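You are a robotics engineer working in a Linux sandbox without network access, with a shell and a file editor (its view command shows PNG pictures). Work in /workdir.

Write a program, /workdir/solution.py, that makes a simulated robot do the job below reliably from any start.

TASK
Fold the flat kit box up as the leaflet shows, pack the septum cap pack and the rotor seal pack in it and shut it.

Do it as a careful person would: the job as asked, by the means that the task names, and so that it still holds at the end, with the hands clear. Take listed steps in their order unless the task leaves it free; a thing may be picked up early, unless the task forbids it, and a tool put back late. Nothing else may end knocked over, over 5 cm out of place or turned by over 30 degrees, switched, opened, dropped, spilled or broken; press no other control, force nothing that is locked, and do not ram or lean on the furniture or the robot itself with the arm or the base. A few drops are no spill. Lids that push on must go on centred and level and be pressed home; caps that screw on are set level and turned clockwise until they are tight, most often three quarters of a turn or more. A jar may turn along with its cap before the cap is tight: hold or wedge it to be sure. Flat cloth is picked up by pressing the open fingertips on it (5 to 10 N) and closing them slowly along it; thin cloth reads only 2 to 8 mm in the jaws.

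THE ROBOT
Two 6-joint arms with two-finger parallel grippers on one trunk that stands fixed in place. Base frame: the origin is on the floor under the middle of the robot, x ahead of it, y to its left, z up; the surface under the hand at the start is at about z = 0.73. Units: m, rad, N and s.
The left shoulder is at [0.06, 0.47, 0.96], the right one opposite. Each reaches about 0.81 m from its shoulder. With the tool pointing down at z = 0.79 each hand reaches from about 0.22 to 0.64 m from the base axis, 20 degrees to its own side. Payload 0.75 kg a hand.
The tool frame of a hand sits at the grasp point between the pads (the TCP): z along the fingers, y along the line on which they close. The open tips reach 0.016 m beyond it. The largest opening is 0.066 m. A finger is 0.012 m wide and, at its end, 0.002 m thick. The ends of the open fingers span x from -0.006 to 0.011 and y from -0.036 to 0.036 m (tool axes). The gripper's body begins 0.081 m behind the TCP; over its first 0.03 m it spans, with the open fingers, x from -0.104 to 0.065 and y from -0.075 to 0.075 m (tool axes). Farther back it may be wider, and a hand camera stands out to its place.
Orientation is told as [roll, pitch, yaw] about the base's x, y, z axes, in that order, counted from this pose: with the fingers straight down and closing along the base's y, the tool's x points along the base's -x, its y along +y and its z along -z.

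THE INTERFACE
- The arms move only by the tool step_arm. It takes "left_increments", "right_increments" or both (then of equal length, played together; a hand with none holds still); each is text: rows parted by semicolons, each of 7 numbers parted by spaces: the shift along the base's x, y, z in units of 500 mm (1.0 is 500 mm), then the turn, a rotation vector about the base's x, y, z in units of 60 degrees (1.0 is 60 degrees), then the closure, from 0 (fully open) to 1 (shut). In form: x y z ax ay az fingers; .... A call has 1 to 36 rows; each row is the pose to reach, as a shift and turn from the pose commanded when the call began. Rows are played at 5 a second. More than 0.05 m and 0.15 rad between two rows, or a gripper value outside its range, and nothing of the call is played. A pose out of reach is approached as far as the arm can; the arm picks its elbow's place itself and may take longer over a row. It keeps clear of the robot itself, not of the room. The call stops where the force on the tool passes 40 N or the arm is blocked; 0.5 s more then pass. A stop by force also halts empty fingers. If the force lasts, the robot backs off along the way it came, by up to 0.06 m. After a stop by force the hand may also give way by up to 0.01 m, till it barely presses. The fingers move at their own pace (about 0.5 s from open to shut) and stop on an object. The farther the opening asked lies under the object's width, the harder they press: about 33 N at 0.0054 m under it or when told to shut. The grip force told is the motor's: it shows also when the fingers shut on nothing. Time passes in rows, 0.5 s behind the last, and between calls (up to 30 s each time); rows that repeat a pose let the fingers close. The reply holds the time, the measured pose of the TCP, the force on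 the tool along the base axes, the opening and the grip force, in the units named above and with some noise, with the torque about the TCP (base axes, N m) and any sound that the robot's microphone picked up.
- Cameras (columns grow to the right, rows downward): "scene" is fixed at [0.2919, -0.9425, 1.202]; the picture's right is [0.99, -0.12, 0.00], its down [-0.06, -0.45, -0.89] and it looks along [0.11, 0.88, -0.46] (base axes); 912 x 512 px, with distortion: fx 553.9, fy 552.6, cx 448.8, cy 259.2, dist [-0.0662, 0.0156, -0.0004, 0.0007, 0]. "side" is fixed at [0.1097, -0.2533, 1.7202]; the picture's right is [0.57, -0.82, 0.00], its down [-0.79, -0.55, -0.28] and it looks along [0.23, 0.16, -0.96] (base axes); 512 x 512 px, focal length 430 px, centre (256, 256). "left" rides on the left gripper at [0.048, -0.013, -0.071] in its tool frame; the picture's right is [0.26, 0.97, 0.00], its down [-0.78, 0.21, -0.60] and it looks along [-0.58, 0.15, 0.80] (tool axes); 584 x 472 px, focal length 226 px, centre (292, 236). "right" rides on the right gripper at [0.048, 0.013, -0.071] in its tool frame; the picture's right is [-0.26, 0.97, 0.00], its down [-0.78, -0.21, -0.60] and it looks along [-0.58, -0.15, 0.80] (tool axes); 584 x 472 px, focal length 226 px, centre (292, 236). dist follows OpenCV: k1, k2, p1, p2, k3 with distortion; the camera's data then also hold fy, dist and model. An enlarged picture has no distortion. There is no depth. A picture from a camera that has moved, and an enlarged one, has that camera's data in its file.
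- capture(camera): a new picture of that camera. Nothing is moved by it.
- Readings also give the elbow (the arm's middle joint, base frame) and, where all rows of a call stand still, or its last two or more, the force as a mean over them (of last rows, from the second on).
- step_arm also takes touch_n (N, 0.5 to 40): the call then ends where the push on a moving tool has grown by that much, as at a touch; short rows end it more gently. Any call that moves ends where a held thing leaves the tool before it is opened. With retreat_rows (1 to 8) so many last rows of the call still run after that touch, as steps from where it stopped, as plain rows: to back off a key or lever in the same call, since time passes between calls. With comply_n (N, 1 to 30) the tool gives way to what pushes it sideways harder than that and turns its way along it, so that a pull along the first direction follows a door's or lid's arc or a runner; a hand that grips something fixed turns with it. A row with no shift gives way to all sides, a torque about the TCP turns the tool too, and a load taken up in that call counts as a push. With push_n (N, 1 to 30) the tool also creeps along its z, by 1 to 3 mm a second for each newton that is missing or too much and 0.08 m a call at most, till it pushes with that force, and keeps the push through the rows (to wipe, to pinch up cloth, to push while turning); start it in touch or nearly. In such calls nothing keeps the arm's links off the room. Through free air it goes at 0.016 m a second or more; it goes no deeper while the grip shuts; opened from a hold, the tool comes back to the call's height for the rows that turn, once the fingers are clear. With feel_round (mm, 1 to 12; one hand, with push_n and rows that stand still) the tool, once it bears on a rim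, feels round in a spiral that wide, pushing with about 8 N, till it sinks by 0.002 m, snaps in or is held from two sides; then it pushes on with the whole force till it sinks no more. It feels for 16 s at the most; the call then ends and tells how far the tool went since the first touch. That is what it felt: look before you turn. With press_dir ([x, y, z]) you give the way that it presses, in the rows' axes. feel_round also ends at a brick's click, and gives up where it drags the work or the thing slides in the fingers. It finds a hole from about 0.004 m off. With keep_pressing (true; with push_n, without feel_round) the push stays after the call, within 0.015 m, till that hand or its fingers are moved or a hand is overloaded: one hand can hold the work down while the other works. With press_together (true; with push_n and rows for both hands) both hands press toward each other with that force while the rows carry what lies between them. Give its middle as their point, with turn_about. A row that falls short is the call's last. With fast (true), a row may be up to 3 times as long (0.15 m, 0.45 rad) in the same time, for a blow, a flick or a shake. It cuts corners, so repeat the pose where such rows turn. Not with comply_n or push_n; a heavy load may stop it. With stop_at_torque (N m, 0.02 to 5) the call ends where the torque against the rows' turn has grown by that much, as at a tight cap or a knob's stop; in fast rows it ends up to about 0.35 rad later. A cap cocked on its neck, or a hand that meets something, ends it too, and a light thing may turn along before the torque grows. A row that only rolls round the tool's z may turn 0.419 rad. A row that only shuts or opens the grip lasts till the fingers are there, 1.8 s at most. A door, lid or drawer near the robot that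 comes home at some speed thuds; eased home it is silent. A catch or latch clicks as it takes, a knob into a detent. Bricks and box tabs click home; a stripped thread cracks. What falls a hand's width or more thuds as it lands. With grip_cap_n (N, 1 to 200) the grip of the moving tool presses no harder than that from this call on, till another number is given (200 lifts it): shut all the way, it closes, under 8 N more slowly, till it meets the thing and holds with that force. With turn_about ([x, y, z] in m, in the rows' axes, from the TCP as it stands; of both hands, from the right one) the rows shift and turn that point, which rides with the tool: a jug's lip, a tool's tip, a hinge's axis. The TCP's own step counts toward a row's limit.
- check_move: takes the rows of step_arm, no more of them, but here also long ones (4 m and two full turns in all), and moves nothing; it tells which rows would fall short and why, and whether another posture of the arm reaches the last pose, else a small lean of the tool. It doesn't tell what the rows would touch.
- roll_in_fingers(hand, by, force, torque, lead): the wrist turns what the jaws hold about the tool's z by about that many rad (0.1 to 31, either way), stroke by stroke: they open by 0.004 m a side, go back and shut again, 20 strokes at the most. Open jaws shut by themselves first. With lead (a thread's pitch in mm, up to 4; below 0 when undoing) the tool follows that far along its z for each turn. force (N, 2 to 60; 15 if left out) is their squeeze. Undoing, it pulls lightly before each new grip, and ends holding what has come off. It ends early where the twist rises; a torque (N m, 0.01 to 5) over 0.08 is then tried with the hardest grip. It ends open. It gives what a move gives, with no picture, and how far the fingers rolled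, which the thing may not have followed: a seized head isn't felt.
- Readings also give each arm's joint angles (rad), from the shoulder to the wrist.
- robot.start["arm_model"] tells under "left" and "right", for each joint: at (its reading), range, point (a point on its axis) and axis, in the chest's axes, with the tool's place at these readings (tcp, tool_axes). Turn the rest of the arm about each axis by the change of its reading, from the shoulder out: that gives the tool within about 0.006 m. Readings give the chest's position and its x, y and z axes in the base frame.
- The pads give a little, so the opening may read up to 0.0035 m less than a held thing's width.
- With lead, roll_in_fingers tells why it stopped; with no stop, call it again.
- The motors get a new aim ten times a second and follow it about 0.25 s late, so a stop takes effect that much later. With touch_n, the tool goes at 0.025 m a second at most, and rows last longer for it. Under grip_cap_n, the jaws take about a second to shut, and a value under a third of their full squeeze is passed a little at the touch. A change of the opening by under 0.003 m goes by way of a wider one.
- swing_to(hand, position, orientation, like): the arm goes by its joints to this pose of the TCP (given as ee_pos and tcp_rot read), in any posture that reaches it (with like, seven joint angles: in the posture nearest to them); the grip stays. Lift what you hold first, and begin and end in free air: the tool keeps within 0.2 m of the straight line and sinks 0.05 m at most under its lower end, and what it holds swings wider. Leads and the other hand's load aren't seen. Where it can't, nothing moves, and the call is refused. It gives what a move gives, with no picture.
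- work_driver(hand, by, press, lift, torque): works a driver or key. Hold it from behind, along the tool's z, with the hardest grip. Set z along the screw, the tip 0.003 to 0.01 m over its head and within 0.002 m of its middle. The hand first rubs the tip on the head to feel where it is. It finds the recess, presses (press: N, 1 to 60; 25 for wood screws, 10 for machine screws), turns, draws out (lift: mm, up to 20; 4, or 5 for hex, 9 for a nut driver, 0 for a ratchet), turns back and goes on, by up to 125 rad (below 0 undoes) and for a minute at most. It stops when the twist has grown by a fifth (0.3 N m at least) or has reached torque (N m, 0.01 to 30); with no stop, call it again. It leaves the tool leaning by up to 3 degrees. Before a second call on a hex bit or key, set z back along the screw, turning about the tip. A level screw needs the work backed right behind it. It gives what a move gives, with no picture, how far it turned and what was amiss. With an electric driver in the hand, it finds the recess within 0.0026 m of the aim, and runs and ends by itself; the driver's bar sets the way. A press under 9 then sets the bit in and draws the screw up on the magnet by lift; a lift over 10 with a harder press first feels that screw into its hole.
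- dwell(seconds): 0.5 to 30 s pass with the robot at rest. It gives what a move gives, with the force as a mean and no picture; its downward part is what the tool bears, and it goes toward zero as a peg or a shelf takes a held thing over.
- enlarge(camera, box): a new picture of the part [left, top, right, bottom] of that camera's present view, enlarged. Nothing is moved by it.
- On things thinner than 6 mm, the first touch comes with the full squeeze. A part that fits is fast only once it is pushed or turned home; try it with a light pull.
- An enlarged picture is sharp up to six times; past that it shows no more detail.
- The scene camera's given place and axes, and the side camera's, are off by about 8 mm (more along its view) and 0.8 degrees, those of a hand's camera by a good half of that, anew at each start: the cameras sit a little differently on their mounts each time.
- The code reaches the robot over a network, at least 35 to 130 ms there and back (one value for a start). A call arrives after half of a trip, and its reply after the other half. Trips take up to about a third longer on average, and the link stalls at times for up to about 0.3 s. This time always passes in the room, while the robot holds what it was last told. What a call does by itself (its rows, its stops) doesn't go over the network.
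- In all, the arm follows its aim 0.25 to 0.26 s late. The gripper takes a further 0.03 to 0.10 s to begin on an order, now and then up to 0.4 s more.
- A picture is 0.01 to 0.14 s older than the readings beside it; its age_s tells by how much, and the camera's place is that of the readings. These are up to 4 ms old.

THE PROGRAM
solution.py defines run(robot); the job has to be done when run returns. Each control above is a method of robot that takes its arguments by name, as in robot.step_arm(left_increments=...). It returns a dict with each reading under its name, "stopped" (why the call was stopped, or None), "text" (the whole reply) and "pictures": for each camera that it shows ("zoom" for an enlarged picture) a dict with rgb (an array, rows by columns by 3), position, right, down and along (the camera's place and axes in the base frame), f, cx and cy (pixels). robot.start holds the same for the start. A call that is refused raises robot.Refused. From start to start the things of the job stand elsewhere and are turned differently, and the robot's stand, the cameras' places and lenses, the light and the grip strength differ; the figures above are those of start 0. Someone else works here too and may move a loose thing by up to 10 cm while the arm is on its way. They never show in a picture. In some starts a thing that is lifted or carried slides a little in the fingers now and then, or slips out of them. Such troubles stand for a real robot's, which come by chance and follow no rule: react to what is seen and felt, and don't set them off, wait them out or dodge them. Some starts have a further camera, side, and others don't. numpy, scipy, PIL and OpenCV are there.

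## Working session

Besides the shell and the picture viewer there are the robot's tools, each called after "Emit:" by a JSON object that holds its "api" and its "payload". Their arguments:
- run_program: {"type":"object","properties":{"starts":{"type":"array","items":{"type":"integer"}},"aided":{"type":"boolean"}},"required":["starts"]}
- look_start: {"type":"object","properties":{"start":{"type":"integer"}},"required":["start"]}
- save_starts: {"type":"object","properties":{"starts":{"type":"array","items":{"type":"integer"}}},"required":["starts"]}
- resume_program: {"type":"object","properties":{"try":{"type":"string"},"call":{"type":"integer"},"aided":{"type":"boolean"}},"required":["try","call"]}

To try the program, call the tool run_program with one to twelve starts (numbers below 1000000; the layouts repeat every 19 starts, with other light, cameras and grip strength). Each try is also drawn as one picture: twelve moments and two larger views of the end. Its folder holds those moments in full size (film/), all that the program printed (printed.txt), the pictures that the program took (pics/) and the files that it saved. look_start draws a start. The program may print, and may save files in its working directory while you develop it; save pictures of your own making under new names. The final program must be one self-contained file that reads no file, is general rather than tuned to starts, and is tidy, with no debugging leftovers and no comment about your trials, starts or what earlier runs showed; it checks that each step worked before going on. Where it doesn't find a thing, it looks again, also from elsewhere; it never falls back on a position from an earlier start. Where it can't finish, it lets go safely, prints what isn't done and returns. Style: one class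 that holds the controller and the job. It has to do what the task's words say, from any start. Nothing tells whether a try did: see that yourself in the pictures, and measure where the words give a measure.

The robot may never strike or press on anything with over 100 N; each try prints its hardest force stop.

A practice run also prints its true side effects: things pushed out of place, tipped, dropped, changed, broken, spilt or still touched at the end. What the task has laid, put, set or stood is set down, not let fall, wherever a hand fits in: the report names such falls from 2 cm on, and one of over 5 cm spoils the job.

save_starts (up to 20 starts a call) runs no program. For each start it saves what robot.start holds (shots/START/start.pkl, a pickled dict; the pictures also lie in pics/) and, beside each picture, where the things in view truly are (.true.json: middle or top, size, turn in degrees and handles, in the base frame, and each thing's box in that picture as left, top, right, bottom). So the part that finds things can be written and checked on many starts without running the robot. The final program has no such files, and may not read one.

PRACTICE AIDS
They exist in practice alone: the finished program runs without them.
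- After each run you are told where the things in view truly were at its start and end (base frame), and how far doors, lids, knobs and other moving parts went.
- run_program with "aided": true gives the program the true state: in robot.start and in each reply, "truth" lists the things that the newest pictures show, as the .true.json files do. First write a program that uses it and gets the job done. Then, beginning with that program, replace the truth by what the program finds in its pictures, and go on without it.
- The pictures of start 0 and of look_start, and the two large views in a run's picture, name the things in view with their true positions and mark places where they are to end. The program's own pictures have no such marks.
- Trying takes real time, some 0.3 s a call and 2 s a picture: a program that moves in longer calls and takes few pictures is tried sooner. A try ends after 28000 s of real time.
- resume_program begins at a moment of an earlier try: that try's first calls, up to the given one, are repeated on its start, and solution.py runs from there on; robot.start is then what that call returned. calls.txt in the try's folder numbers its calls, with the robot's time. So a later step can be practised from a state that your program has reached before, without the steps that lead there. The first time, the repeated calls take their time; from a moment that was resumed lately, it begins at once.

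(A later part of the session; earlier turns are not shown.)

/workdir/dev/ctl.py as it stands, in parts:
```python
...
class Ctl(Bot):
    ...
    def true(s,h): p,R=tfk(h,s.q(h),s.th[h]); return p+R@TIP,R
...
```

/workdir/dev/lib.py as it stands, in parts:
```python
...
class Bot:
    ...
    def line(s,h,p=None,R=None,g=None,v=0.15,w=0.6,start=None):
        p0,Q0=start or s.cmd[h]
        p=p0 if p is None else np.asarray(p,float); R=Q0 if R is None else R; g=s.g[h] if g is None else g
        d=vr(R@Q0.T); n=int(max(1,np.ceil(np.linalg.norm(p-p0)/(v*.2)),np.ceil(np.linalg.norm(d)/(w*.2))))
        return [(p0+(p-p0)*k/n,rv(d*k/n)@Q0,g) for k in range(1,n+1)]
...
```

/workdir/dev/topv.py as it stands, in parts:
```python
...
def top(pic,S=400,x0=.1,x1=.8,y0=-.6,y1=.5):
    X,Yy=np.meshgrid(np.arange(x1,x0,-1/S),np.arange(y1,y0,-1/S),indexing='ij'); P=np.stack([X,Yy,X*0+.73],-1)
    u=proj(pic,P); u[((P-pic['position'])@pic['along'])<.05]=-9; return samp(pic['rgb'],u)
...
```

```bash
cd /workdir; cat dev/ctl.py dev/job.py
```

```text
from box import *
from scipy.optimize import least_squares
KJ=np.array([43,265,227,78,37,10.4]); BAND=np.array([.002,.011,.010,.004,.006,.004])
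SIGC=np.r_[[.03,.012,.012,.05,.05,.05],[.004]*3,[.008]*3,[.005]*3,[.008]*2]
def tfk(h,q,th):
    p,R=fk(h,q6(q)+th[:6]); E=rv([*th[15:17],0]); return SH[h]+E@(p-SH[h])+th[12:15],E@R
def tik(h,p,R,th):
    E=rv([*th[15:17],0]); q=ik(h,SH[h]+E.T@(p-th[12:15]-SH[h]),E.T@R); return None if q is None else q-th[:6]
def campred(d,th):
    p0,Q0=fk(d['h'],d['q']);p1,Q1=tfk(d['h'],d['q'],th); cl=d['R'].T@(d['c']-d['p'])
    return np.r_[p1+Q1@(cl+th[6:9])-(p0+Q0@cl),vr(Q1@rv(th[9:12])@Q0.T)]
def sag(q):
    a=np.sin(q[1]+OFF); e=np.sin(q[1]+q[2]); return np.array([0,.018*a+.009*e,.003*e,0,0,0])
class Ctl(Bot):
    def __init__(s,robot,state=None):
        super().__init__(robot)
        s.th={h:np.zeros(17) for h in s.cmd}; s.obs={h:[] for h in s.cmd}; s.f={h:np.zeros(3) for h in s.cmd}; s.bias={h:np.zeros(6) for h in s.cmd}
        s.des={h:s.true(h) for h in s.cmd}; s.marks={}; s.base=0; s.sg={h:np.zeros(6) for h in s.cmd}
        if state: s.__dict__.update(pickle.load(open(f'/workdir/runs/{state[0]}/marks.pkl','rb'))[state[1]]); s.n=state[1]
    def mark(s,tag=''):
        import copy
        s.marks[s.n]=copy.deepcopy({k:getattr(s,k) for k in('th','obs','f','bias','des','cmd','g','T','sg')}); pickle.dump(s.marks,open('marks.pkl','wb')); s.log('MARK',s.n,tag)
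    def true(s,h): p,R=tfk(h,s.q(h),s.th[h]); return p+R@TIP,R
    def qof(s,h,t,R): return tik(h,t-R@TIP,R,s.th[h])
    def ok(s,h,t,R,m=.05):
        q=s.qof(h,t,R); return q is not None and min((q-QLO).min(),(QHI-q).min())>m and q[4]>.25 and q[2]>.4
    def swing(s,h,t,R):
        p,Q=fk(h,s.qof(h,t,R)); s.r=s.rb.swing_to(hand=h,position=list(p),orientation=list(R2rpy(Q))); s.n+=1; s.upd(s.r); s.cmd[h]=(p,Q); s.des[h]=(t,R)
    def seg(s,h,t=None,R=None,g=None,F=None,v=.15,w=.6,n=1,start=None):
        t0,Q0,g0,F0=start or (*s.des[h],s.g[h],s.f[h])
        t=t0 if t is None else np.asarray(t,float); R=Q0 if R is None else R; g=g0 if g is None else g; F0=np.r_[F0,0,0,0][:6]; F=F0 if F is None else np.r_[F,0.,0,0][:6]
        d=vr(R@Q0.T); n=int(max(n,np.ceil(np.linalg.norm(t-t0)/(v*.2)),np.ceil(np.linalg.norm(d)/(w*.2)),np.ceil(np.linalg.norm(F-F0)/6)))
        return [(t0+(t-t0)*k/n,rv(d*k/n)@Q0,g,F0+(F-F0)*k/n) for k in range(1,n+1)]
    def path(s,h,*legs):
        L=[]
        for k in legs: L+=s.seg(h,start=L[-1] if L else None,**k)
        return L
    def run(s,ff=1,opt={},**paths):
        rows={}
        for h,L in paths.items():
            qp=s.qof(h,*s.des[h]); sg=s.sg[h]; rows[h]=[]
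            for t,R,g,F in L:
                q=s.qof(h,t,R)
                if q is None or (q>QHI).any() or (q<QLO).any(): raise RuntimeError(f'unreachable {h} {t} {q}')
                if q[4]<.22: s.log('near singular',h,q)
                sg=np.clip(sg+(q-qp)/.002,-1,1); qp=q
                qc=q+ff*(BAND+[0,.012*(np.sin(q[1]+OFF)-.55),0,0,0,0])*sg+s.bias[h]-sag(q)
                if F.any(): qc=qc+jac(h,q,TIP)[:len(F)].T@F/KJ
                rows[h].append((*fk(h,qc),g))
            s.des[h]=L[-1][:2]; s.f[h]=L[-1][3]; s.sg[h]=sg
        s.play(**rows,**opt)
        if s.r['stopped']:
            for h in paths: s.des[h]=s.true(h); s.f[h]=np.zeros(3)
    def mv(s,h,t=None,R=None,ff=1,**k): s.run(ff=ff,**{h:s.seg(h,t,R,**k)})
    def jmv(s,h,t,R,g=None):
        qa=s.qof(h,*s.des[h]); q=s.qof(h,t,R); n=int(np.abs(q-qa).max()/.08)+3; L=[]
        for i in range(1,n+1): p,Q=tfk(h,qa+(q-qa)*i/n,s.th[h]); L.append((p+Q@TIP,Q,s.g[h] if g is None else g,np.zeros(3)))
        s.run(**{h:L})
    def err(s,h): return q6(s.q(h))-s.qof(h,*s.des[h])
    def trim(s,h):
        s.bias[h]=s.bias[h]-s.err(h)
    def observe(s,h,pose):
        pic=s.cap(h); p,R=s.pose(h); d=dict(h=h,q=q6(s.q(h)),p=p,R=R,c=pic['position'])
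        x0=campred(d,s.th[h]); x,A,I=fitcam(moved(pic,x0),pose,*((.004,.02) if len(s.obs[h])>3 else (.012,.07)))
        d['x']=np.r_[x0[:3]+x[:3],vr(rv(x[3:])@rv(x0[3:]))]; d['L']=np.linalg.cholesky(np.linalg.inv(np.linalg.inv(A)+np.diag([.0005**2]*3+[.002**2]*3))).T
        t=s.true(h)[0]-pic['position']; s.log('obs',h,I['ok'].sum(),((x[:3]+np.cross(x[3:],t))*1000).round(1),np.degrees(x[3:]).round(1),'qerr',(s.err(h)*1000).round())
        s.obs[h].append(d); qd=s.qof(h,*s.des[h])
        f=lambda th:np.concatenate([d['L']@(campred(d,th)-d['x']) for d in s.obs[h]]+[th/SIGC])
        s.th[h]=least_squares(f,s.th[h],x_scale=SIGC,loss='soft_l1',f_scale=2).x
        p,R=tfk(h,qd,s.th[h]); s.des[h]=(p+R@TIP,R)
PIV=dict(front=(0,71.6),top=(0,119.8),inner=(0,126.3),back=(0,-71.7),lid=(0,-119.5),side=(81.5,0),bear=(106.2,-68.2),fear=(106.2,68.2),wing=(76.8,-186.4),flap=(0,-252.4))
class TB(Frame):
    def __init__(s,b,flat=True):
        if flat: s.pose=truepose(b.T)
        else:
            N={t['name'].replace('flat kit box ',''):t for t in b.r['truth']}; F=frames(ang(b)); A=[]; Bv=[]
            for k,v in TRUE.items():
                par=PAN[k][0]
                if v in N and(par=='base' or TRUE[par] in N and k!='inner'):
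                    p=PIV[k.strip('+-')]; A.append(complex(*(F[k]@[p[0]*(-1 if k[-1]=='-' else 1),p[1],1.5,1])[:2])/1000); Bv.append(complex(*N[v]['pivot'][:2]))
            t=N['flat kit box']; A=np.array(A+[0]); Bv=np.array(Bv+[complex(*t['centre'][:2])])
            r=np.sum((Bv-Bv.mean())*np.conj(A-A.mean()))+.01*np.exp(1j*np.radians(t['yaw']-180)); r/=abs(r); o=Bv.mean()-r*A.mean(); s.pose=np.array([o.real,o.imag,np.angle(r)])
        s.o=np.array([*s.pose[:2],.73]); s.R=Z(s.pose[2])
def aim(tilt,az,roll):
    """fingers point down, leaning by tilt so that the tip is toward azimuth az; roll = azimuth of tool y minus 90"""
    z=np.array([sind(tilt)*cosd(az),sind(tilt)*sind(az),-cosd(tilt)])
    return rv(np.radians(tilt)*np.array([sind(az),-cosd(az),0]))@rz(roll)@R0
def ang(b): return {k:b.T[v]['now'] for k,v in TRUE.items() if v in b.T}
def angs(b):
    A=ang(b); P=b.__dict__.setdefault('shown',{}); C={k:v for k,v in A.items() if abs(v-P.get(k,0))>1.5}; P.update(C); return ' '.join(f'{k}={v:.0f}' for k,v in C.items())
def corner(R,g,side):
    """offset from the tip middle to the lowest corner of the finger on the given side (world direction)"""
    sy=np.sign(R[:,1]@side); c=[R@[x,sy*.033*(1-g),0] for x in(-.006,.006)]
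    return min(c,key=lambda v:v[2])
def st(b,B,h,tag='',c=0):
    t=b.T['flat kit box']
    b.log(b.n,tag,h[0],'e',(B.inv(b.true(h)[0])-B.inv(b.des[h][0])).round().astype(int),'dR',np.degrees(B.R.T@vr(b.true(h)[1]@b.des[h][1].T)).round(1),'F',b.F(h).round().astype(int),'w',round(b.r[h+'_gripper_width']*1000,1),round(b.r[h+'_grip_force']),angs(b),B.inv(np.array(t['centre'])).round().astype(int)[:2],t['tilt'] or '')
def dw(b,t): b.r=b.rb.dwell(seconds=t); b.n+=1; b.upd(b.r); b.hist.append(dict(n=b.n,r={k:v for k,v in b.r.items() if k!='pictures'},cmd=dict(b.cmd),rows={},opt={}))
def G(w): return float(np.clip(1-w/66,0,1))
from ctl import *
OTHER={'left':'right','right':'left'}
class Job(Ctl):
    snap=lambda s,*a,**k:None
    side_cam=property(lambda s:'side' in s.rb.start.get('pictures',{}))
    def see(s):
        if not hasattr(s.rb,'snap'):
            if s.side_cam: s.cap('side')
            s.cap('scene')
        s.B=TB(s,False); s.A=ang(s)
    def calib(s,hands=('right','left')):
        B=s.B=TB(s); s.swing('right',np.array([.33,-.3,.95]),R0); s.swing('left',np.array([.33,.3,.95]),R0); log=s.log; s.log=lambda *a:None
        for h in hands:
            sg=SG[h]*-1; y0=-70 if h=='right' else 110
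            for x,y,z,tl,az,ro in [(0,0,150,10,50,0),(-30,0,110,15,0,60),(40,20,90,25,60,120),(20,-50,80,25,130,70),(-40,-10,70,20,90,-20),(60,-20,70,30,80,-60),(-60,0,60,10,20,30),(30,0,60,30,20,80)]:
                t=B.p(x,y0-sg*y,z); R=aim(tl,-sg*az,-sg*ro)
                for i in range(40):
                    if s.ok(h,t,R): break
                    t=t+unit((SH[h]-t)*[1,1,0])*.01
                s.jmv(h,t,R); s.observe(h,B.pose)
            s.jmv(h,np.array([.33,sg*.3,.95]),R0,g=0); log(h,(s.th[h]*1000).round())
        s.log=log
    def st(s,h,tag=''): st(s,s.B,h,tag)
    def P(s,h,x,y,z,az=0,wd=0,f=0,rho=0,lean=0,cmd=None,flip=False,push=None,pull=0,**k):
        """pad of finger f (+1: the one toward az, -1, 0: middle) at (x,y), its lowest point at z; rho raises finger +1; lean: tip away from own shoulder"""
        d=np.array([cosd(az),sind(az),0]); e=np.array([-d[1],d[0],0]); out=s.B.R.T@np.array([.6,SG[h]*.8,0]); e*=np.sign(e@out)
        yv=d*cosd(rho)+[0,0,sind(rho)]; zv=(d*sind(rho)-[0,0,cosd(rho)])*cosd(lean)+e*sind(lean)
        R=tool(zv,yv)
        if (R[:,0]@e>0)!=flip: R=tool(zv,-yv)
        p=np.array([x,y,z+6*abs(R[2,0])])-f*yv*wd/2
        if push is not None: F=s.B.R@(d*pull-[0,0,push]); k['F']=np.r_[F,np.cross(s.B.R@yv*f*wd/2000,F)]
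        return dict(t=s.B.p(*p),R=s.B.R@R,g=G(wd if cmd is None else cmd),**k)
    def do(s,h,*legs,**opt): s.run(opt=opt,**{h:s.path(h,*legs)})
    def up(s,h,z=90):
        t=s.des[h][0].copy(); t[2]=max(t[2],.73+z/1000); s.do(h,dict(F=[0,0,0]),dict(t=t))
    def to(s,h,k,z=90):
        s.up(h,z); t=k['t'].copy(); t[2]=max(t[2],.73+z/1000); s.jmv(h,t,k['R'],k['g']); s.do(h,dict(k,t=k['t']+[0,0,.006],v=.1)); s.trim(h)
    def park(s,h): s.up(h); s.jmv(h,np.array([.33,-.3*SG[h],.93]),R0)
    def hold(s,h,x,y,z=3,F=12,**k):
        k={'wd':66,'lean':35,**k}; s.to(h,s.P(h,x,y,z+3,**k)); s.do(h,s.P(h,x,y,z,v=.03,**k),dict(F=[0,0,-F]))
    def drag(s,h,pose,at=(0,0),**k):
        s.hold(h,*at,**{'lean':15,**k}); t,R=s.des[h]; E=Z(pose[2]-s.B.pose[2]); o=np.array([*pose[:2],.73])
        s.do(h,dict(t=o+E@(t-s.B.o),R=E@R,v=.06,w=.3),dict(n=2)); s.up(h,40); s.see()
    def flap(s,h,az,at,along,**o):
        """pose maker for a flap whose hinge lies at distance `at` toward az"""
        d=np.array([cosd(az),sind(az)]); c=d*at+np.abs(d[::-1])*along
        return lambda u,z,**k:s.P(h,*(c+d*u),z,az=az,**{**o,**k})
    def press(s,h,k,F=10):
        s.do(h,dict(k,v=.03,F=[0,0,-3])); r=np.linalg.norm(s.F(h)); F=float(np.clip(3+(28-r)/1.8,3,F)); s.do(h,dict(F=[0,0,-F])); s.log('   press',round(r),round(F),s.F(h).round())
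    def width(s,h): return s.r[h+'_gripper_width']*1000
    def lift(s,h,Q,W,top=40,P=16,lead=2):
        w=min(66,W+21); s.to(h,Q(W+3-w,7,f=-1,wd=w,rho=-3.5)); s.do(h,Q(W+3-w,3.5,f=-1,wd=w,rho=-3.5,v=.03,F=[0,0,-8])); I=[f'{np.linalg.norm(s.F(h)):.0f}']
        out=(Q(1,0)['t']-Q(0,0)['t'])*1e6; e=lambda:(s.true(h)[0]-s.des[h][0])@out
        note=lambda:I.append(f"{s.width(h)-W:.1f}/{s.r[h+'_grip_force']:.0f}/{e():.0f}")
        for i in range(4):
            c=w-6-3.25*i; s.do(h,Q(W-c-3,3,f=-1,wd=c+3,rho=-2.4+.5*i,cmd=c,F=[0,0,-P]),dict(n=1)); note()
            if s.r[h+'_grip_force']>9: break
        d=s.width(h)+.3-W; I.append('|'); u=(s.true(h)[0]-Q(0,0)['t'])@out-s.width(h)/2-lead
        for A in(range(3,8),range(8,14,2),range(14,20,2),range(20,28,2),range(28,80,3)):
            L=[]
            for a in A:
                v=edge(W,a)-[-d,3]; rho=np.degrees(np.arctan2(v[1],v[0]))
                if rho>top: break
                if np.linalg.norm(v)-.3-c<1 and a>27: c-=3.25
                L.append(Q(u,3+1.5*sind(rho),f=-1,rho=rho,wd=np.linalg.norm(v),cmd=c,push=P))
            if not L: break
            s.do(h,*L); note()
            if s.r['stopped'] or s.r[h+'_grip_force']<.5 and s.width(h)<W+d-2.5 and a<28: break
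        s.st(h,'lifted '+' '.join(I)); s.snap('lifted'); s.letgo(h,Q,-u)
    def place(s,pose,at={'left':(0,95),'right':(0,-170)}):
        for h in at: s.hold(h,*at[h],lean=25,wd=20,F=0)
        s.run(**{h:s.seg(h,F=[0,0,-9]) for h in at}); D={h:s.des[h] for h in at}; L={h:[] for h in at}
        n=int(max(np.linalg.norm(pose[:2]-s.B.pose[:2])/.012,abs(pose[2]-s.B.pose[2])/.04))+1
        for k in[*range(1,n+1),n,n]:
            x=s.B.pose+(pose-s.B.pose)*k/n; E=Z(x[2]-s.B.pose[2])
            for h in at: L[h].append((np.array([*x[:2],.73])+E@(D[h][0]-s.B.o),E@D[h][1],s.g[h],s.f[h]))
        s.run(**L); T={h:s.des[h][0] for h in at}
        for i in range(3):
            e={h:(T[h]-s.true(h)[0])*[1,1,0] for h in at}; s.log('place err',[(v*1000).round()[:2] for v in e.values()])
            if max(map(np.linalg.norm,e.values()))<.004: break
            s.run(**{h:s.seg(h,s.des[h][0]+e[h],v=.04) for h in at})
        s.run(**{h:s.path(h,dict(t=s.true(h)[0]*[1,1,0]+s.des[h][0]*[0,0,1],n=2)) for h in at})
        s.run(**{h:s.path(h,dict(F=[0,0,0]),dict(t=s.des[h][0]+[0,0,.08])) for h in at}); s.see(); s.log('placed',s.B.pose)
    def letgo(s,h,Q,d):
        R=s.B.R.T@s.des[h][1]; rho=np.degrees(np.arcsin(abs(R[2,1]))); w=s.width(h); n=max(1,int((66-w)/6))
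        s.do(h,dict(F=[0,0,-5]),*[Q(-d,3+1.5*sind(rho*(1-k/n)),f=-1,rho=rho*(1-k/n),wd=w+(66-w)*k/n,w=.4,F=[0,0,-3]) for k in range(1,n+1)],dict(F=[0,0,0]),Q(-d,8,f=-1,wd=66))
    def over(s,h,Q,W,a0,top,rmax=48,rend=40):
        d=62-edge(W,a0)[0]; ov=edge(W,a0)[1]-3; I=np.array([-d,3]); T=[]; free=None
        for a in np.arange(a0,top+.1,.5):
            e=edge(W,a)-I
            if not free:
                rho=np.degrees(np.arctan2(e[1],e[0])-np.arcsin(min(1,ov/np.linalg.norm(e))))
                if rho>rmax: break
                if a-rho>58: free=(a,rho)
            else: rho=free[1]+(max(rend,free[1])-free[1])*min(1,(a-free[0])/(min(top,125)-free[0]))
            T.append((a,rho,e@[cosd(rho),sind(rho)] if a-rho<90 else (1.5+d*sind(a)+1.5*cosd(a))/sind(a-rho)))
        s.do(h,Q(-d,8,f=-1,wd=66,v=.05)); s.press(h,Q(-d,3,f=-1,wd=66))
        L=[]; c=66
        for a,rho,w in T[:-1:4]+T[-1:]:
            if w-1.5<c-3.3: c=w-1.5
            if a==T[-1][0] and 0<c-(w-1.5)<3.3: c-=3.3
            if not L or G(c)!=L[-1]['g'] or rho>last+4: L.append(Q(-d,3+1.5*sind(rho),f=-1,rho=rho,wd=w,cmd=c)); last=rho
        s.do(h,*L,dict(n=4)); s.st(h,f'over {T[-1][0]:.0f} d={d:.0f}'); s.snap('over'); s.letgo(h,Q,d)
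    def fold(s,h,name,az,at,along,W,top,want,**o):
        s.see(); Q=s.flap(h,az,at,along,**o)
        for i in range(6):
            if s.A[name]<15: s.lift(h,Q,W,P=20 if az==0 else 16); s.see(); Q=s.flap(h,az,at,along,**o)
        for i in range(3):
            if s.A[name]>want or s.A[name]<15: break
            s.over(h,Q,W,s.A[name],top); s.see(); Q=s.flap(h,az,at,along,**o)
        s.up(h)
    def side(s,sg): s.fold('right','side'+'+-'[sg<0],90-90*sg,81.5,-20,47.8,136,65)
    def wing(s,sg): s.fold('right','wing'+'+-'[sg<0],90-90*sg,76.7,-200,39.3,155,75)
    def tuck(s): s.fold('right','flap',-90,252.4,0,38.6,155,75)
    def ear(s,h,sx,sy,end,lean=20,z=24):
        name='fb'[sy<0]+'ear'+'+-'[sx<0]; s.see(); xh=81.5+44*cosd(s.A['side'+name[-1]])
        if s.A[name]>(55 if sy>0 else 82): return
        if s.A[name]<35:
            Q=lambda x,y,wd:s.P(h,sx*x,sy*(68.2+y),16,az=90-90*sx,f=1,wd=wd,rho=-10,lean=lean+5 if sx>0 else 8)
            K=[(xh+10,40,44),(80,40,44),(60,30,44),(48,12,44),(48,0,44)]
            s.to(h,Q(*K[0])); s.do(h,*way(Q,K,10),dict(n=1)); s.st(h,name+' first'); s.snap(name)
            s.do(h,*way(Q,[K[-1],(60,50,44)],14),dict(t=Q(60,50,44)['t']+[0,0,.05])); s.see()
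        if s.A[name]<35 or s.A[name]>(55 if sy>0 else 82): return
        Q=lambda x,y,wd:s.P(h,sx*x,sy*(68.2+y),z,az=90-90*sx,f=-1,wd=wd,lean=lean)
        K=[(68,52,46),(60,24,50),(54,6,54),(54,-15,46)]
        s.to(h,Q(*K[0])); b0=s.bias[h]; s.do(h,*way(Q,K,10),dict(n=1)); s.st(h,name+' swept'); s.firm(h,4); s.snap(name)
        s.do(h,*way(Q,[K[-1],(83-end,-15,end)],5),dict(n=3)); s.st(h,name+' pinched'); s.snap(name)
        s.bias[h]=b0; s.do(h,*way(Q,[(83-end,-15,end),K[-1],(60,36,56)],14),dict(t=Q(60,36,56)['t']+[0,0,.06])); s.st(h,name+' left')
    def firm(s,h,tol=2.5,n=2):
        for i in range(n):
            if np.linalg.norm(s.true(h)[0]-s.des[h][0])<tol/1000: break
            s.trim(h); s.do(h,dict(n=1))
    def front(s,h='left'):
        s.see(); f0=s.A['front']; b0=s.A['top']+s.A['inner']
        Q=lambda y,z,rho,lean,wd:s.P(h,0,y,z,az=-90,f=1,rho=rho,wd=wd,lean=lean)
        v=lambda a:np.array([cosd(a),sind(a)])
        at=lambda f,b,r:[71.6,1.5]+48.2*v(f)+6.5*v(f+b/2)+r*v(f+b)+1.5*v(f+b-90)
        def under(f,b):
            e=at(f,b,46.7); d=np.minimum(e[1]-6,15); return (e+[1.5-d*.15,-d]) if f+b<80 else at(f,b,46.7-15)+1.5*v(-35)
        def two(i,o,lean): d=i-o; return (*i,np.degrees(np.arctan2(d[1],-d[0])),lean,np.linalg.norm(d))
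        p=under(f0,b0); K=[(p[0]+14,p[1],25,0,0)]
        for f in np.linspace(f0,80,7): K.append((*under(f,b0+(max(b0,65)-b0)*(f-f0)/(80-f0)),np.interp(f,[0,60],[25,40]),0,np.interp(f,[25,70],[0,60])))
        K.append(two(at(91,80,32),[72.5,28],0))
        s.to(h,Q(*K[0])); b=s.bias[h]; s.do(h,*way(Q,K,8),dict(n=1)); s.st(h,'front up'); s.firm(h); s.st(h,'front up'); s.snap('up')
        for bend,r,z,lean in((110,29,27,0),(140,27,24,8),(165,26,22,15)):
            K=[K[-1],two(at(91,bend,r),[72.5,z],lean)]; s.do(h,*way(Q,K,5)[1:],dict(n=1)); s.firm(h); s.st(h,f'front {bend}'); s.snap(bend)
        s.do(h,*way(Q,[K[-1],(65.5,22,0,15,4)],4),dict(n=2)); s.firm(h); s.st(h,'front shut'); s.snap('shut')
        s.bias[h]=b; s.do(h,Q(53,22,0,15,30),dict(n=2)); s.up(h); s.st(h,'front done'); s.snap('done')
    def turn(s,h,Q,W,a0,top,Fc=4,lead=1,dbg=None):
        """outer finger takes the edge and carries it up, then pushes the face over"""
        S=lambda u,z,pull=0,push=0,**k:Q(u,z,f=1,wd=50,rho=-8,pull=pull,push=push,**k); I=[]
        out=(Q(1,0)['t']-Q(0,0)['t'])*1e6
        def note():
            e=(s.true(h)[0]-s.des[h][0]); t=s.T['flat kit box']
            I.append(f"{e@out:.0f},{e[2]*1000:.1f}/{(np.array(t['centre'])-s.B.o)@out:.0f}={ang(s).get(dbg,-1):.0f}")
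        e=edge(W,a0); ov=min(e[1],14); z0=0
        s.to(h,S(e[0]+5,e[1]-ov+4)); b=s.bias[h]
        if e[1]<14: s.do(h,S(e[0]+5,0,push=3,v=.02),dict(n=1)); note(); z0=(s.true(h)[0]-s.des[h][0])[2]*1000+.5
        s.do(h,S(e[0]+4,e[1]-ov+z0),S(e[0]-lead,e[1]-ov+z0,-Fc,0,n=4)); note()
        for A in(range(8,33,4),range(36,57,5)):
            L=[S(edge(W,a)[0]-lead,edge(W,a)[1]-ov+z0,-Fc*np.interp(a,[20,55],[1,.5]),-1-Fc*sind(a)*0) for a in A if a>a0]
            if L: s.do(h,*L); note()
        if top<60:
            s.do(h,S(W+5,edge(W,55)[1]-ov,v=.1),S(W+5,70)); note(); s.log(s.n,'turn',dbg,' '.join(I)); return
        r=W-14; z=edge(W,55)[1]-ov; K=[(edge(W,55)[0]-lead,z),(0,min(z,r))]+[(r*cosd(a)+1.5*sind(a),1.5+r*sind(a)-1.5*cosd(a)) for a in np.linspace(90,top,6)[1:]]
        s.do(h,*[S(*k,-2) for k in K[:2]],dict(n=1)); note()
        s.do(h,*[S(*k,-2*sind(a),-2*cosd(a),v=.06) for k,a in zip(K[2:],np.linspace(90,top,6)[1:])],dict(n=1)); note(); s.firm(h); note(); s.snap('top')
        s.bias[h]=b; s.do(h,*[S(*k,v=.1) for k in K[-2:0:-1]],S(22,r),S(22,70)); note(); s.log(s.n,'turn',dbg,' '.join(I))
def way(Q,K,step):
    """poses along key values; the last value is the opening, which changes in jumps"""
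    K=np.array(K,float); V=[K[0]]
    for a,b in zip(K,K[1:]): n=int(np.ceil(np.abs(b-a).max()/step)); V+=[a+(b-a)*k/n for k in range(1,n+1)]
    for a,b in zip(V[::-1],V[-2::-1]):
        if abs(a[-1]-b[-1])<3.25: b[-1]=a[-1]
    return [Q(*v) for v in V]
def edge(W,a): return np.array([W*cosd(a)+1.5*sind(a),1.5+W*sind(a)-1.5*cosd(a)])
```

```bash
cd /workdir; cat dev/sim.py dev/t1.py dev/dry.py dev/mont.py; cat solution.py; ls runs | tail -5; ls start0 start0/pics
```

```text
# rough local physics model with the robot's interface (no pictures)
import sys,os,runpy,mujoco; sys.path.insert(0,'/workdir/dev')
from ctl import *
from scipy.spatial import ConvexHull
S=lambda v:' '.join(f'{x:.6g}' for x in np.ravel(v))
FING=[(x,y,0) for x in(-3.5,8.5) for y in(0,1.5)]+[(x,y,62) for x in(-22,27) for y in(0,24)]+[(x,y,72) for x in(-25,30) for y in(0,24)]+[(x,y,90) for x in(-12,16) for y in(0,22)]
HAND={'rail':((-25,25),(-70,70),(88,125)),'cam':((32,65),(-28,28),(85,110)),'d405':((-108,-58),(-23,23),(113,160)),'neck':((-60,30),(-30,30),(125,216))}
LEN={'front':163,'top':157,'inner':157,'back':162,'lid':154,'flap':143,'side':136,'fear':43,'bear':43,'wing':119}
KH=.03/np.radians(15)/136
def build(pose,ang0={},packs=None,mu=.35):
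    A='';W=''
    def panel(n):
        nonlocal A
        par,p,d,poly=PAN[n]; P=np.array(poly,float)
        if n=='inner': P=P[np.abs(P[:,1]-176)>.1]
        V=np.array([(*q,z) for q in P for z in(0,3)])/1000
        A+=f'<mesh name="{n}" vertex="{S(V)}"/>'; s=f'<geom name="{n}" type="mesh" mesh="{n}" density="170" friction="{mu}"/>'
        if par: k=KH*LEN[n.strip("+-")]; s=f'<joint name="{n}" pos="{S([p[0]/1000,p[1]/1000,.0015])}" axis="{d[1]} {-d[0]} 0" stiffness="{k}" damping="{k*.03}" armature="2e-5" range="-1 3.1"/>'+s
        else: s='<freejoint name="box"/>'+s
        for c in PAN:
            if PAN[c][0]==n: s+=panel(c)
        return f'<body name="{n}"'+(f' pos="{pose[0]} {pose[1]} .73" euler="0 0 {pose[2]}"' if not par else '')+f'>{s}</body>'
    W+=panel('base'); E='';U=''
    for i,(sz,p) in enumerate(zip(((.045,.024,.012),(.039,.021,.011)),packs or((.56,.2,0),(.56,.12,0)))):
        W+=f'<body name="pack{i}" pos="{p[0]} {p[1]} {.73+sz[2]}" euler="0 0 {p[2]}"><freejoint/><geom name="pack{i}" type="box" size="{S(sz)}" mass=".04" friction=".5"/></body>'
    for sy in(1,-1): A+=f'<mesh name="f{sy}" vertex="{S([(x/1e3,sy*y/1e3,.016-h/1e3) for x,y,h in FING])}"/>'
    for h in SH:
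        g=SG[h]; J=lambda i,ax:f'<joint name="{h}{i}" axis="{ax}" frictionloss="{BAND[i]*KJ[i]*1.1}" damping="{KJ[i]*.06}" armature="{KJ[i]*.0008}" solreffriction=".004 1" solimpfriction=".9995 .9999 .001"/>'
        I=lambda m:f'<inertial pos="0 0 .05" mass="{m}" diaginertia=".002 .002 .002"/>'
        H=''.join(f'<geom name="{h}_{n}" type="box" pos="{S([np.mean(x)/1e3,np.mean(y)/1e3,.016-np.mean(z)/1e3])}" size="{S([np.ptp(v)/2e3 for v in(x,y,z)])}" mass=".02"/>' for n,(x,y,z) in HAND.items())
        for sy in(1,-1): H+=f'<body name="{h}f{sy}" gravcomp="1"><joint name="{h}f{sy}" type="slide" axis="0 {sy} 0" range="0 .0335" damping="60" armature=".3"/><geom name="{h}_f{sy}" type="mesh" mesh="f{sy}" mass=".03" friction="1"/></body>'
        b=lambda p:f'<body gravcomp="1" pos="{S(p)}">'
        W+=b(SH[h])+J(0,f'0 0 {g}')+J(1,'0 1 0')+I(.8)+b([.06,0,.3])+J(2,'0 1 0')+I(.5)+f'<geom name="{h}_fore" type="capsule" size=".028" fromto="0 0 0 0 0 .29" contype="2" conaffinity="2"/>'+b([0,0,LF])+J(3,f'0 0 {g}')+J(4,'0 1 0')+J(5,f'0 0 {g}')+I(.3)+f'<body name="{h}" gravcomp="1" pos="0 0 {LW}">{H}</body></body></body></body>'
        E+=f'<joint joint1="{h}f1" joint2="{h}f-1" solref=".004 1"/>'
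        U+=''.join(f'<position joint="{h}{i}" kp="{KJ[i]}"/>' for i in range(6))+f'<position joint="{h}f1" kp="12000" forcerange="-50 50"/>'
    X=''.join(f'<exclude body1="{h}f1" body2="{h}f-1"/>' for h in SH)
    return mujoco.MjModel.from_xml_string(f'''<mujoco><compiler angle="radian"/><option timestep=".001" cone="elliptic" impratio="10" integrator="implicitfast"/><default><geom solref=".004 1" solimp=".97 .99 .001"/></default><asset>{A}</asset>
<worldbody><geom name="table" type="box" pos=".6 0 .68" size=".4 1 .05" friction="{mu}"/><geom name="platform" type="box" pos="0 0 .79" size=".18 .7 .04"/>{W}</worldbody><contact>{X}</contact><equality>{E}</equality><actuator>{U}</actuator></mujoco>''')
class Sim:
    class Refused(Exception): pass
    def __init__(s,pose=(.36,-.02,0),rest={},packs=None,mu=.35,err=None):
        s.m=build(pose,packs=packs,mu=mu); s.d=mujoco.MjData(s.m); m,d=s.m,s.d; s.N=[n for n in PAN if n!='base']; s.ia=np.array([m.joint(n).qposadr[0] for n in s.N])
        s.rest=np.radians([rest.get(n,0.) for n in s.N]); d.qpos[s.ia]=s.rest; s.ja={h:m.joint(h+'0').qposadr[0] for h in SH}; s.cmd={}; s.frames=[]; s.calls=0; s.latch=False
        s.err={h:np.zeros(6) for h in SH}; s.aim=np.zeros(14); s.touch={}; s.cap_n={}
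        for i,h in enumerate(SH):
            p=np.array([.33,-.3*SG[h],.95]); q=ik(h,p,R0); d.qpos[s.ja[h]:s.ja[h]+6]=q; s.aim[i*7:i*7+6]=q; s.cmd[h]=fk(h,q); d.ctrl[i*7:i*7+6]=q
        s.f=s.aim.copy(); mujoco.mj_forward(m,d); s.start=s.out()
    def run(s,T,goal=None):
        m,d=s.m,s.d; n=round(T/.01); a0=s.aim.copy(); goal=a0 if goal is None else goal
        for k in range(n):
            s.aim=a0+(goal-a0)*(k+1)/n; s.aim[[6,13]]=goal[[6,13]]; s.f+=(s.aim-s.f)*.08; c=s.f.copy()
            for i,h in enumerate(SH): c[i*7:i*7+6]+=sag(c[i*7:i*7+6])+s.err[h]
            d.ctrl[:]=c; a=d.qpos[s.ia]; s.rest+=.02*(np.maximum(0,.6*(a-.21)-s.rest)+.5*np.minimum(0,a+.38-s.rest)); m.qpos_spring[s.ia]=s.rest
            i=[s.N.index(n) for n in('front','top','inner')]
            if not s.latch and np.abs(np.degrees(a[i])-90).max()<25 and abs(np.degrees(a[i]).sum()-270)<6 and abs(np.degrees(a[i[0]])-90)<6: s.latch=True; print('latch',d.time)
            if s.latch:
                m.qpos_spring[s.ia[i]]=np.pi/2
                for n_ in('front','top','inner'): m.jnt_stiffness[m.joint(n_).id]=5; m.dof_damping[m.joint(n_).dofadr[0]]=.1
            mujoco.mj_step(m,d,10)
            if k%5==0:
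                f=np.zeros(6)
                for j in range(d.ncon):
                    g=sorted(m.geom(int(x)).name for x in d.contact.geom[j]); hs=[x for x in g if '_' in x]
                    if hs and(len(hs)==2 or any(x[-2:] not in('f1','-1') for x in hs) or 'platform' in g): mujoco.mj_contactForce(m,d,j,f); key=(s.calls+1,*g); s.touch[key]=max(s.touch.get(key,0),f[0])
    def force(s,h):
        F=np.zeros(3); f=np.zeros(6); m,d=s.m,s.d
        for j in range(d.ncon):
            for sg,g in zip((-1,1),d.contact.geom[j]):
                if m.geom(int(g)).name.startswith(h+'_'): mujoco.mj_contactForce(m,d,j,f); F+=sg*d.contact.frame[j].reshape(3,3).T@f[:3]
        return F
    def out(s,**k):
        m,d=s.m,s.d; r=dict(time_s=d.time,stopped=None,text='',**k)
        for i,h in enumerate(SH):
            q=d.qpos[s.ja[h]:s.ja[h]+6]-s.err[h]; p,R=fk(h,q); r.update({h+'_ee_pos':list(p),h+'_tcp_rot':list(R2rpy(R)),h+'_joint angles':list(np.insert(q,2,0)),h+'_contact_force':list(s.force(h)),h+'_gripper_width':2*d.qpos[s.ja[h]+6],h+'_grip_force':abs(d.actuator_force[i*7+6])/2})
        R=d.body('base').xmat.reshape(3,3); o=d.body('base').xpos
        T=[dict(name='flat kit box',centre=list(o+R[:,2]*.0015),yaw=np.degrees(np.arctan2(R[1,0],R[0,0]))+180,tilt=round(np.degrees(np.arccos(min(1,R[2,2])))))]
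        for n,a in zip(s.N,d.qpos[s.ia]): T.append(dict(name='flat kit box '+TRUE[n],now=np.degrees(a),pivot=list(d.body(n).xpos+d.body(n).xmat.reshape(3,3)@[PIV[n.strip('+-')][0]/1000*(-1 if n[-1]=='-' else 1),PIV[n.strip('+-')][1]/1000,.0015])))
        for i,n in enumerate(('septum cap pack','rotor seal pack')): Q=d.body(f'pack{i}').xmat; T.append(dict(name=n,centre=list(d.body(f'pack{i}').xpos),yaw=np.degrees(np.arctan2(Q[3],Q[0]))))
        r['truth']=T; return r
    def step_arm(s,**k):
        A={h:np.array([[float(x) for x in r.split()] for r in k[h+'_increments'].split(';')]) for h in SH if h+'_increments' in k}; c0=dict(s.cmd)
        for i,h in enumerate(SH):
            if h in A and 'grip_cap_n' in k: s.m.actuator_forcerange[i*7+6]=np.array([-2,2])*min(25,k['grip_cap_n'])
        for j in range(len(next(iter(A.values())))):
            goal=s.aim.copy()
            for i,h in enumerate(SH):
                if h in A:
                    a=A[h][j]; s.cmd[h]=(c0[h][0]+a[:3]*.5,rv(a[3:6]*np.pi/3)@c0[h][1]); q=ik(h,*s.cmd[h]); assert q is not None and margin(h,*s.cmd[h])>0,('unreachable',h,q)
                    goal[i*7:i*7+6]=q; goal[i*7+6]=.033*(1-a[6])-(.002 if a[6]>.99 else 0)
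            s.run(.2,goal)
        s.run(.5); s.calls+=1; return s.out()
    def dwell(s,seconds): s.run(min(seconds,2)); s.calls+=1; return s.out()
    def capture(s,camera): s.calls+=1; return s.out(pictures={camera:None})
    def render(s,c,az=-60,el=35,dist=.6,half=.17,W=380,H=300):
        m,d=s.m,s.d; e=np.array([cosd(el)*cosd(az),cosd(el)*sind(az),sind(el)]); r=unit(np.cross([0,0,1],e)); u=np.cross(e,r); o=np.asarray(c,float)+e*dist
        x,y=np.meshgrid(np.linspace(-1,1,W)*half,np.linspace(1,-1,H)*half*H/W); V=x[...,None]*r+y[...,None]*u-e*dist; V/=np.linalg.norm(V,axis=2)[...,None]
        g=np.zeros(W*H,np.int32); D=np.zeros(W*H); Nn=np.zeros(W*H*3); grp=np.array([1,1,1,0,0,0],np.uint8); m.geom_group[m.geom('platform').id]=4
        mujoco.mj_multiRay(m,d,o,V.ravel(),grp,1,-1,g,D,Nn,W*H,10)
        col=np.array([(110,110,190) if n.startswith('left') else (190,120,110) if n.startswith('right') else (90,140,90) if n=='table' else (220,220,220) if 'pack' in n else (90,200,250) if 'ear' in n else (140,200,215) if 'wing' in n or n in('flap','top') else (120,180,230) for n in(m.geom(i).name for i in range(m.ngeom))]+[(255,255,255)],float)
        im=(col[g]*(.55+.45*np.abs(Nn.reshape(-1,3)@unit([.3,-.5,.8])))[:,None]).reshape(H,W,3); g=g.reshape(H,W); im[(g!=np.roll(g,1,0))|(g!=np.roll(g,1,1))]*=.5
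        return im.astype(np.uint8)
    def snap(s,tag,c,**k):
        im=s.render(c,**k); cv2.putText(im,str(tag),(4,14),0,.5,(0,0,0),1); s.frames.append(im)
    def finish(s,cols=4):
        for k,v in s.touch.items():
            if v>0: print('TOUCH',k,round(v,1))
        F=s.frames
        if F: F=F+[F[0]*0]*(-len(F)%cols); cv2.imwrite('/workdir/tmp/a.png',np.vstack([np.hstack(F[i:i+cols]) for i in range(0,len(F),cols)]))
def local(**k):
    os.makedirs('/workdir/tmp/dry',exist_ok=True); os.chdir('/workdir/tmp/dry'); r=Sim(**k); b=Ctl(r); b.logf=sys.stdout; return r,b
def localjob(view={},c=(0,0,30),**k):
    from job import Job
    os.makedirs('/workdir/tmp/dry',exist_ok=True); os.chdir('/workdir/tmp/dry'); r=Sim(**k); b=Job(r); b.logf=sys.stdout; b.see(); b.snap=lambda tag:r.snap(tag,b.B.p(*c),**view); return r,b
from sim import *
r,b=localjob(dict(az=10,el=35,half=.2),c=(0,0,50),pose=(.375,-.04,0),rest={'side+':70,'side-':70,'inner':10,'fear+':70,'fear-':70,'bear+':90,'bear-':90})
s=b; h='left'
s.hold('right',0,-90,wd=66,F=18); s.turn(h,s.flap(h,90,123,0,lean=0),50,10,55,dbg='inner'); s.front()
r.finish()
r,s=localjob(dict(az=10,el=35,half=.2),c=(0,0,50),pose=(.375,-.04,0)); s.lift(h,s.flap(h,90,126.3,0,lean=5),46.7,top=30,P=18)
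# kinematic dry run of solution.py: python dev/dry.py START [RUN MARK]
import sys,os,runpy; sys.path.insert(0,'/workdir/dev')
from ctl import *
class Mock:
    class Refused(Exception): pass
    def __init__(s,n,state=None):
        s.start=pickle.load(open(f'/workdir/shots/{n%19}/start.pkl','rb')); s.pics=s.start['pictures']; s.T={}
        for c in('side','scene','left','right'):
            for t in json.load(open(f'/workdir/shots/{n%19}/pics/000_{c}.true.json'))['things']: s.T[t['name']]=t
        s.start['truth']=list(s.T.values()); s.r={k:v for k,v in s.start.items() if k!='pictures'}; s.calls=0
        s.cmd={h:(np.array(s.r[h+'_ee_pos']),rpy2R(s.r[h+'_tcp_rot'])) for h in('left','right')}
        if state:
            M=pickle.load(open(f'/workdir/runs/{state[0]}/marks.pkl','rb'))[int(state[1])]; s.r['truth']=list(M['T'].values())
            for h in s.cmd: s.set(h,*M['cmd'][h],M['g'][h])
            s.start=dict(s.r)
    def set(s,h,p,R,g=None):
        q=ik(h,p,R)
        if q is None or margin(h,p,R)<0: print('DRY: unreachable',h,p,q); return
        s.cmd[h]=(p,R); q=q+sag(q); p,R=fk(h,q); s.r[h+'_ee_pos']=list(p); s.r[h+'_tcp_rot']=list(R2rpy(R)); s.r[h+'_joint angles']=list(np.insert(q,2,0))
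        if g is not None: s.r[h+'_gripper_width']=.066*(1-g)
    def out(s,dt=.7,**k): s.calls+=1; s.r['time_s']+=dt; return dict(s.r,stopped=None,text='',**k)
    def step_arm(s,**k):
        for h in s.cmd:
            if h+'_increments' in k:
                A=np.array([[float(x) for x in r.split()] for r in k[h+'_increments'].split(';')]); assert len(A)<=36 and (A[:,6]>=0).all() and (A[:,6]<=1).all(); p,R=s.cmd[h]
                for a in A: s.set(h,p+a[:3]*.5,rv(a[3:6]*np.pi/3)@R,a[6])
        return s.out(.6+.2*len(A))
    def swing_to(s,hand,position,orientation,like=None): s.set(hand,np.array(position),rpy2R(orientation)); return s.out(3)
    def dwell(s,seconds): return s.out(seconds)
    def capture(s,camera): return s.out(.1,pictures={camera:s.pics[camera]})
    def enlarge(s,camera,box): return s.out(.1,pictures={'zoom':s.pics[camera]})
if __name__=='__main__':
    m=Mock(int(sys.argv[1]),sys.argv[2:4]); os.makedirs('/workdir/tmp/dry',exist_ok=True); os.chdir('/workdir/tmp/dry'); open('log.txt','w'); t=m.r['time_s']
    runpy.run_path('/workdir/solution.py')['run'](m); print('dry ok: calls',m.calls,'time',round(m.r['time_s']-t))
import sys,glob,cv2,numpy as np
# usage: mont.py run pattern cols height [from to]
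run=sorted(glob.glob('/workdir/runs/'+sys.argv[1]+'*'))[-1] if sys.argv[1]!='last' else sorted(glob.glob('/workdir/runs/*'))[-1]
fs=sorted(f for p in sys.argv[2].split(',') for f in glob.glob(run+'/'+(p if '/' in p else 'pics/*'+p+'*')+'.png'))
cols=int(sys.argv[3]);H=int(sys.argv[4])
if len(sys.argv)>5: fs=eval('fs['+sys.argv[5]+']')
ims=[]
for f in fs:
    im=cv2.imread(f); im=cv2.resize(im,(round(im.shape[1]*H/im.shape[0]),H),interpolation=cv2.INTER_AREA)
    cv2.putText(im,f.split('/')[-1][:-4],(4,16),0,.55,(0,0,255),2); ims.append(im)
rows=[np.hstack(ims[i:i+cols]) for i in range(0,len(ims),cols)];W=max(r.shape[1] for r in rows)
cv2.imwrite('/workdir/tmp/a.png',np.vstack([np.pad(r,((0,0),(0,W-r.shape[1]),(0,0))) for r in rows])); print(run,len(fs))
import sys; sys.path.insert(0,'/workdir/dev')
from job import *
def run(robot):
    s=Job(robot,('045_start4',182)); s.strict=False
    s.see(); s.log(s.B.pose,s.A)
    if min(s.A['side+'],s.A['side-'])<55: return
    s.place(np.array([.375,-.04,0]),at={'left':(0,110),'right':(0,-130)}); s.park('left')
    s.hold('right',0,-40,wd=30,F=15)
    s.ear('left',1,1,26,lean=25); s.ear('left',-1,1,26); s.park('left'); s.park('right'); s.see()
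    s.hold('left',0,110,F=15)
    s.ear('right',1,-1,7); s.ear('right',-1,-1,7); s.park('left'); s.park('right'); s.see(); s.log(s.B.pose,s.A); s.mark('ears')
    s.hold('right',0,-90,wd=66,F=18); h='left'
    for i in range(5):
        s.see(); b=s.A['top']+s.A['inner']; s.log('inner',b)
        if b>19: break
        if b<5: s.lift(h,s.flap(h,90,126.3,0,lean=5),46.7,top=30,P=18)
        else: s.turn(h,s.flap(h,90,123,0,lean=0),50,b,55,dbg='inner')
    if b>19: s.front()
    s.park('left'); s.park('right'); s.see(); s.log(s.B.pose,s.A); s.mark('front')
042_start4
043_start4
044_start4
045_start4
046_start4
start0:
pics

start0/pics:
000_left.json
000_left.png
000_right.json
000_right.png
000_scene.json
000_scene.png
000_side.json
000_side.png
```

View /workdir/start0/pics/000_scene.png

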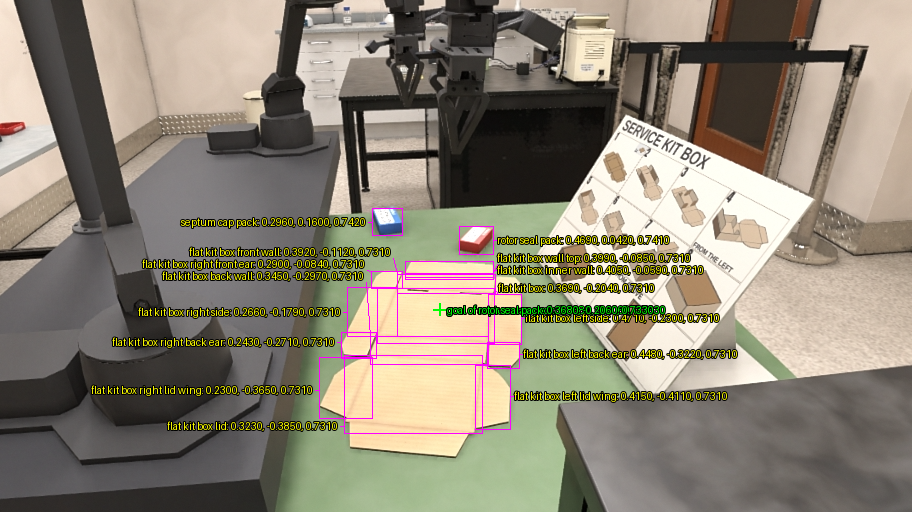

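```bash
cd /workdir; python - <<'E'
import json,pickle,numpy as np
for n in range(19):
    T={}
    for c in('side','scene','left','right'):
        try:
            for t in json.load(open(f'shots/{n}/pics/000_{c}.true.json'))['things']: T[t['name']]=t
        except FileNotFoundError: pass
    S=pickle.load(open(f'shots/{n}/start.pkl','rb'))
    L=[t for k,t in T.items() if 'leaflet' in k]
    if n==0: print([k for k in T if 'flat kit' not in k]); print(L)
    b=T['flat kit box']; p=S['pictures']['scene']
    print(n,'box',b['centre'][:2],round((b['yaw'])%360-180),'leaf',[(t['centre'][:2],t['yaw']) for t in L],'cam',np.round(p['position'],2),list(S['pictures']),np.round(S['chest position'],3))
E
cat dev/topv.py
```

```text
['septum cap pack', 'rotor seal pack']
[]
0 box [0.369, -0.204] -14 leaf [] cam [ 0.29 -0.94  1.2 ] ['scene', 'right', 'left', 'side'] [-0.    0.    0.96]
1 box [0.268, -0.072] 24 leaf [] cam [0.89 0.55 1.13] ['scene', 'right', 'left', 'side'] [-0.   -0.    0.96]
2 box [0.344, -0.124] 6 leaf [([0.646, -0.232], -81.0)] cam [ 0.24 -0.92  1.11] ['scene', 'right', 'left', 'side'] [-0.    0.    0.96]
3 box [0.435, -0.11] 22 leaf [] cam [ 0.29 -0.88  1.16] ['scene', 'right', 'left', 'side'] [-0.   -0.    0.96]
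4 box [0.373, -0.091] 16 leaf [] cam [ 0.32 -0.96  1.16] ['scene', 'right', 'left', 'side'] [ 0.   -0.    0.96]
5 box [0.384, -0.14] 5 leaf [] cam [0.21 0.66 1.1 ] ['scene', 'right', 'left', 'side'] [0.   0.   0.96]
6 box [0.45, -0.219] 8 leaf [([0.734, -0.268], -75.0)] cam [ 0.16 -0.98  1.06] ['scene', 'right', 'left', 'side'] [ 0.   -0.    0.96]
7 box [0.314, -0.146] -27 leaf [] cam [0.35 0.7  1.11] ['scene', 'right', 'left', 'side'] [ 0.   -0.    0.96]
8 box [0.406, -0.063] -40 leaf [] cam [ 0.17 -0.79  1.17] ['scene', 'right', 'left', 'side'] [-0.    0.    0.96]
9 box [0.457, -0.093] -11 leaf [] cam [-0.12 -1.19  1.17] ['scene', 'right', 'left', 'side'] [ 0.   -0.    0.96]
10 box [0.459, -0.098] 21 leaf [] cam [ 0.03 -0.77  1.2 ] ['scene', 'right', 'left', 'side'] [0.   0.   0.96]
11 box [0.357, 0.07] -16 leaf [] cam [-0.1  -1.03  1.31] ['scene', 'right', 'left', 'side'] [ 0.   -0.    0.96]
12 box [0.377, -0.137] 4 leaf [] cam [0.15 0.73 1.14] ['scene', 'right', 'left', 'side'] [-0.   -0.    0.96]
13 box [0.404, -0.046] -30 leaf [] cam [ 0.27 -0.78  1.22] ['scene', 'right', 'left', 'side'] [0.   0.   0.96]
14 box [0.41, -0.068] 31 leaf [] cam [-0.02  1.04  1.25] ['scene', 'right', 'left', 'side'] [ 0.   -0.    0.96]
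15 box [0.457, -0.07] 11 leaf [] cam [ 0.18 -0.84  1.2 ] ['scene', 'right', 'left', 'side'] [ 0.   -0.    0.96]
16 box [0.486, -0.168] 3 leaf [] cam [ 0.23 -0.94  1.18] ['scene', 'right', 'left', 'side'] [-0.    0.    0.96]
17 box [0.353, -0.066] 6 leaf [] cam [ 0.17 -0.83  1.13] ['scene', 'right', 'left', 'side'] [ 0.   -0.    0.96]
18 box [0.43, -0.132] 25 leaf [] cam [ 0.07 -0.8   1.23] ['scene', 'right', 'left', 'side'] [ 0.   -0.    0.96]
from box import *
import sys
def top(pic,S=400,x0=.1,x1=.8,y0=-.6,y1=.5):
    X,Yy=np.meshgrid(np.arange(x1,x0,-1/S),np.arange(y1,y0,-1/S),indexing='ij'); P=np.stack([X,Yy,X*0+.73],-1)
    u=proj(pic,P); u[((P-pic['position'])@pic['along'])<.05]=-9; return samp(pic['rgb'],u)
if __name__=='__main__':
    ims=[]
    for n in range(19):
        s=pickle.load(open(f'/workdir/shots/{n}/start.pkl','rb'))['pictures']; S=360
        a=top(s['side'],S);c=top(s['scene'],S); ga=classes(a);gc=classes(c)
        use=((gc[0]+gc[1])>.5)&((ga[0]+ga[1])<.5)&(a.max(2)<90); a[use]=c[use]; a=a[...,::-1].copy()
        for x in(.2,.3,.4,.5,.6,.7): cv2.line(a,(0,int((.8-x)*S)),(999,int((.8-x)*S)),(255,255,0) if x!=.4 else (0,0,255),1)
        for y in np.arange(-.4,.5,.2): cv2.line(a,(int((.5-y)*S),0),(int((.5-y)*S),999),(255,255,0) if abs(y)>.01 else (0,0,255),1)
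        cv2.putText(a,str(n),(4,20),0,.7,(0,0,255),2); ims.append(a)
    ims.append(ims[0]*0)
    cv2.imwrite('/workdir/tmp/a.png',np.vstack([np.hstack(ims[i:i+4]) for i in range(0,20,4)]))
```

```bash
cd /workdir; cat > dev/topv2.py <<'E'
from box import *
import sys
from topv import top
ims=[]
for n in range(19):
    s=pickle.load(open(f'/workdir/shots/{n}/start.pkl','rb'))['pictures']; S=480
    a=top(s['side'],S,x0=.15,x1=.85,y0=-.5,y1=.3)[...,::-1].copy()
    for x in(.5,.55,.6): cv2.line(a,(0,int((.85-x)*S)),(999,int((.85-x)*S)),(255,255,0) if x!=.55 else (0,0,255),1)
    for y in (-.4,-.2,0,.2): cv2.line(a,(int((.3-y)*S),0),(int((.3-y)*S),999),(255,255,0) if abs(y)>.01 else (0,0,255),1)
    cv2.putText(a,str(n),(4,20),0,.7,(0,0,255),2); ims.append(a)
ims.append(ims[0]*0)
cv2.imwrite('/workdir/tmp/a.png',np.vstack([np.hstack(ims[i:i+5]) for i in range(0,20,5)]))
E
cd dev; python topv2.py
```

```text
(no output)
```

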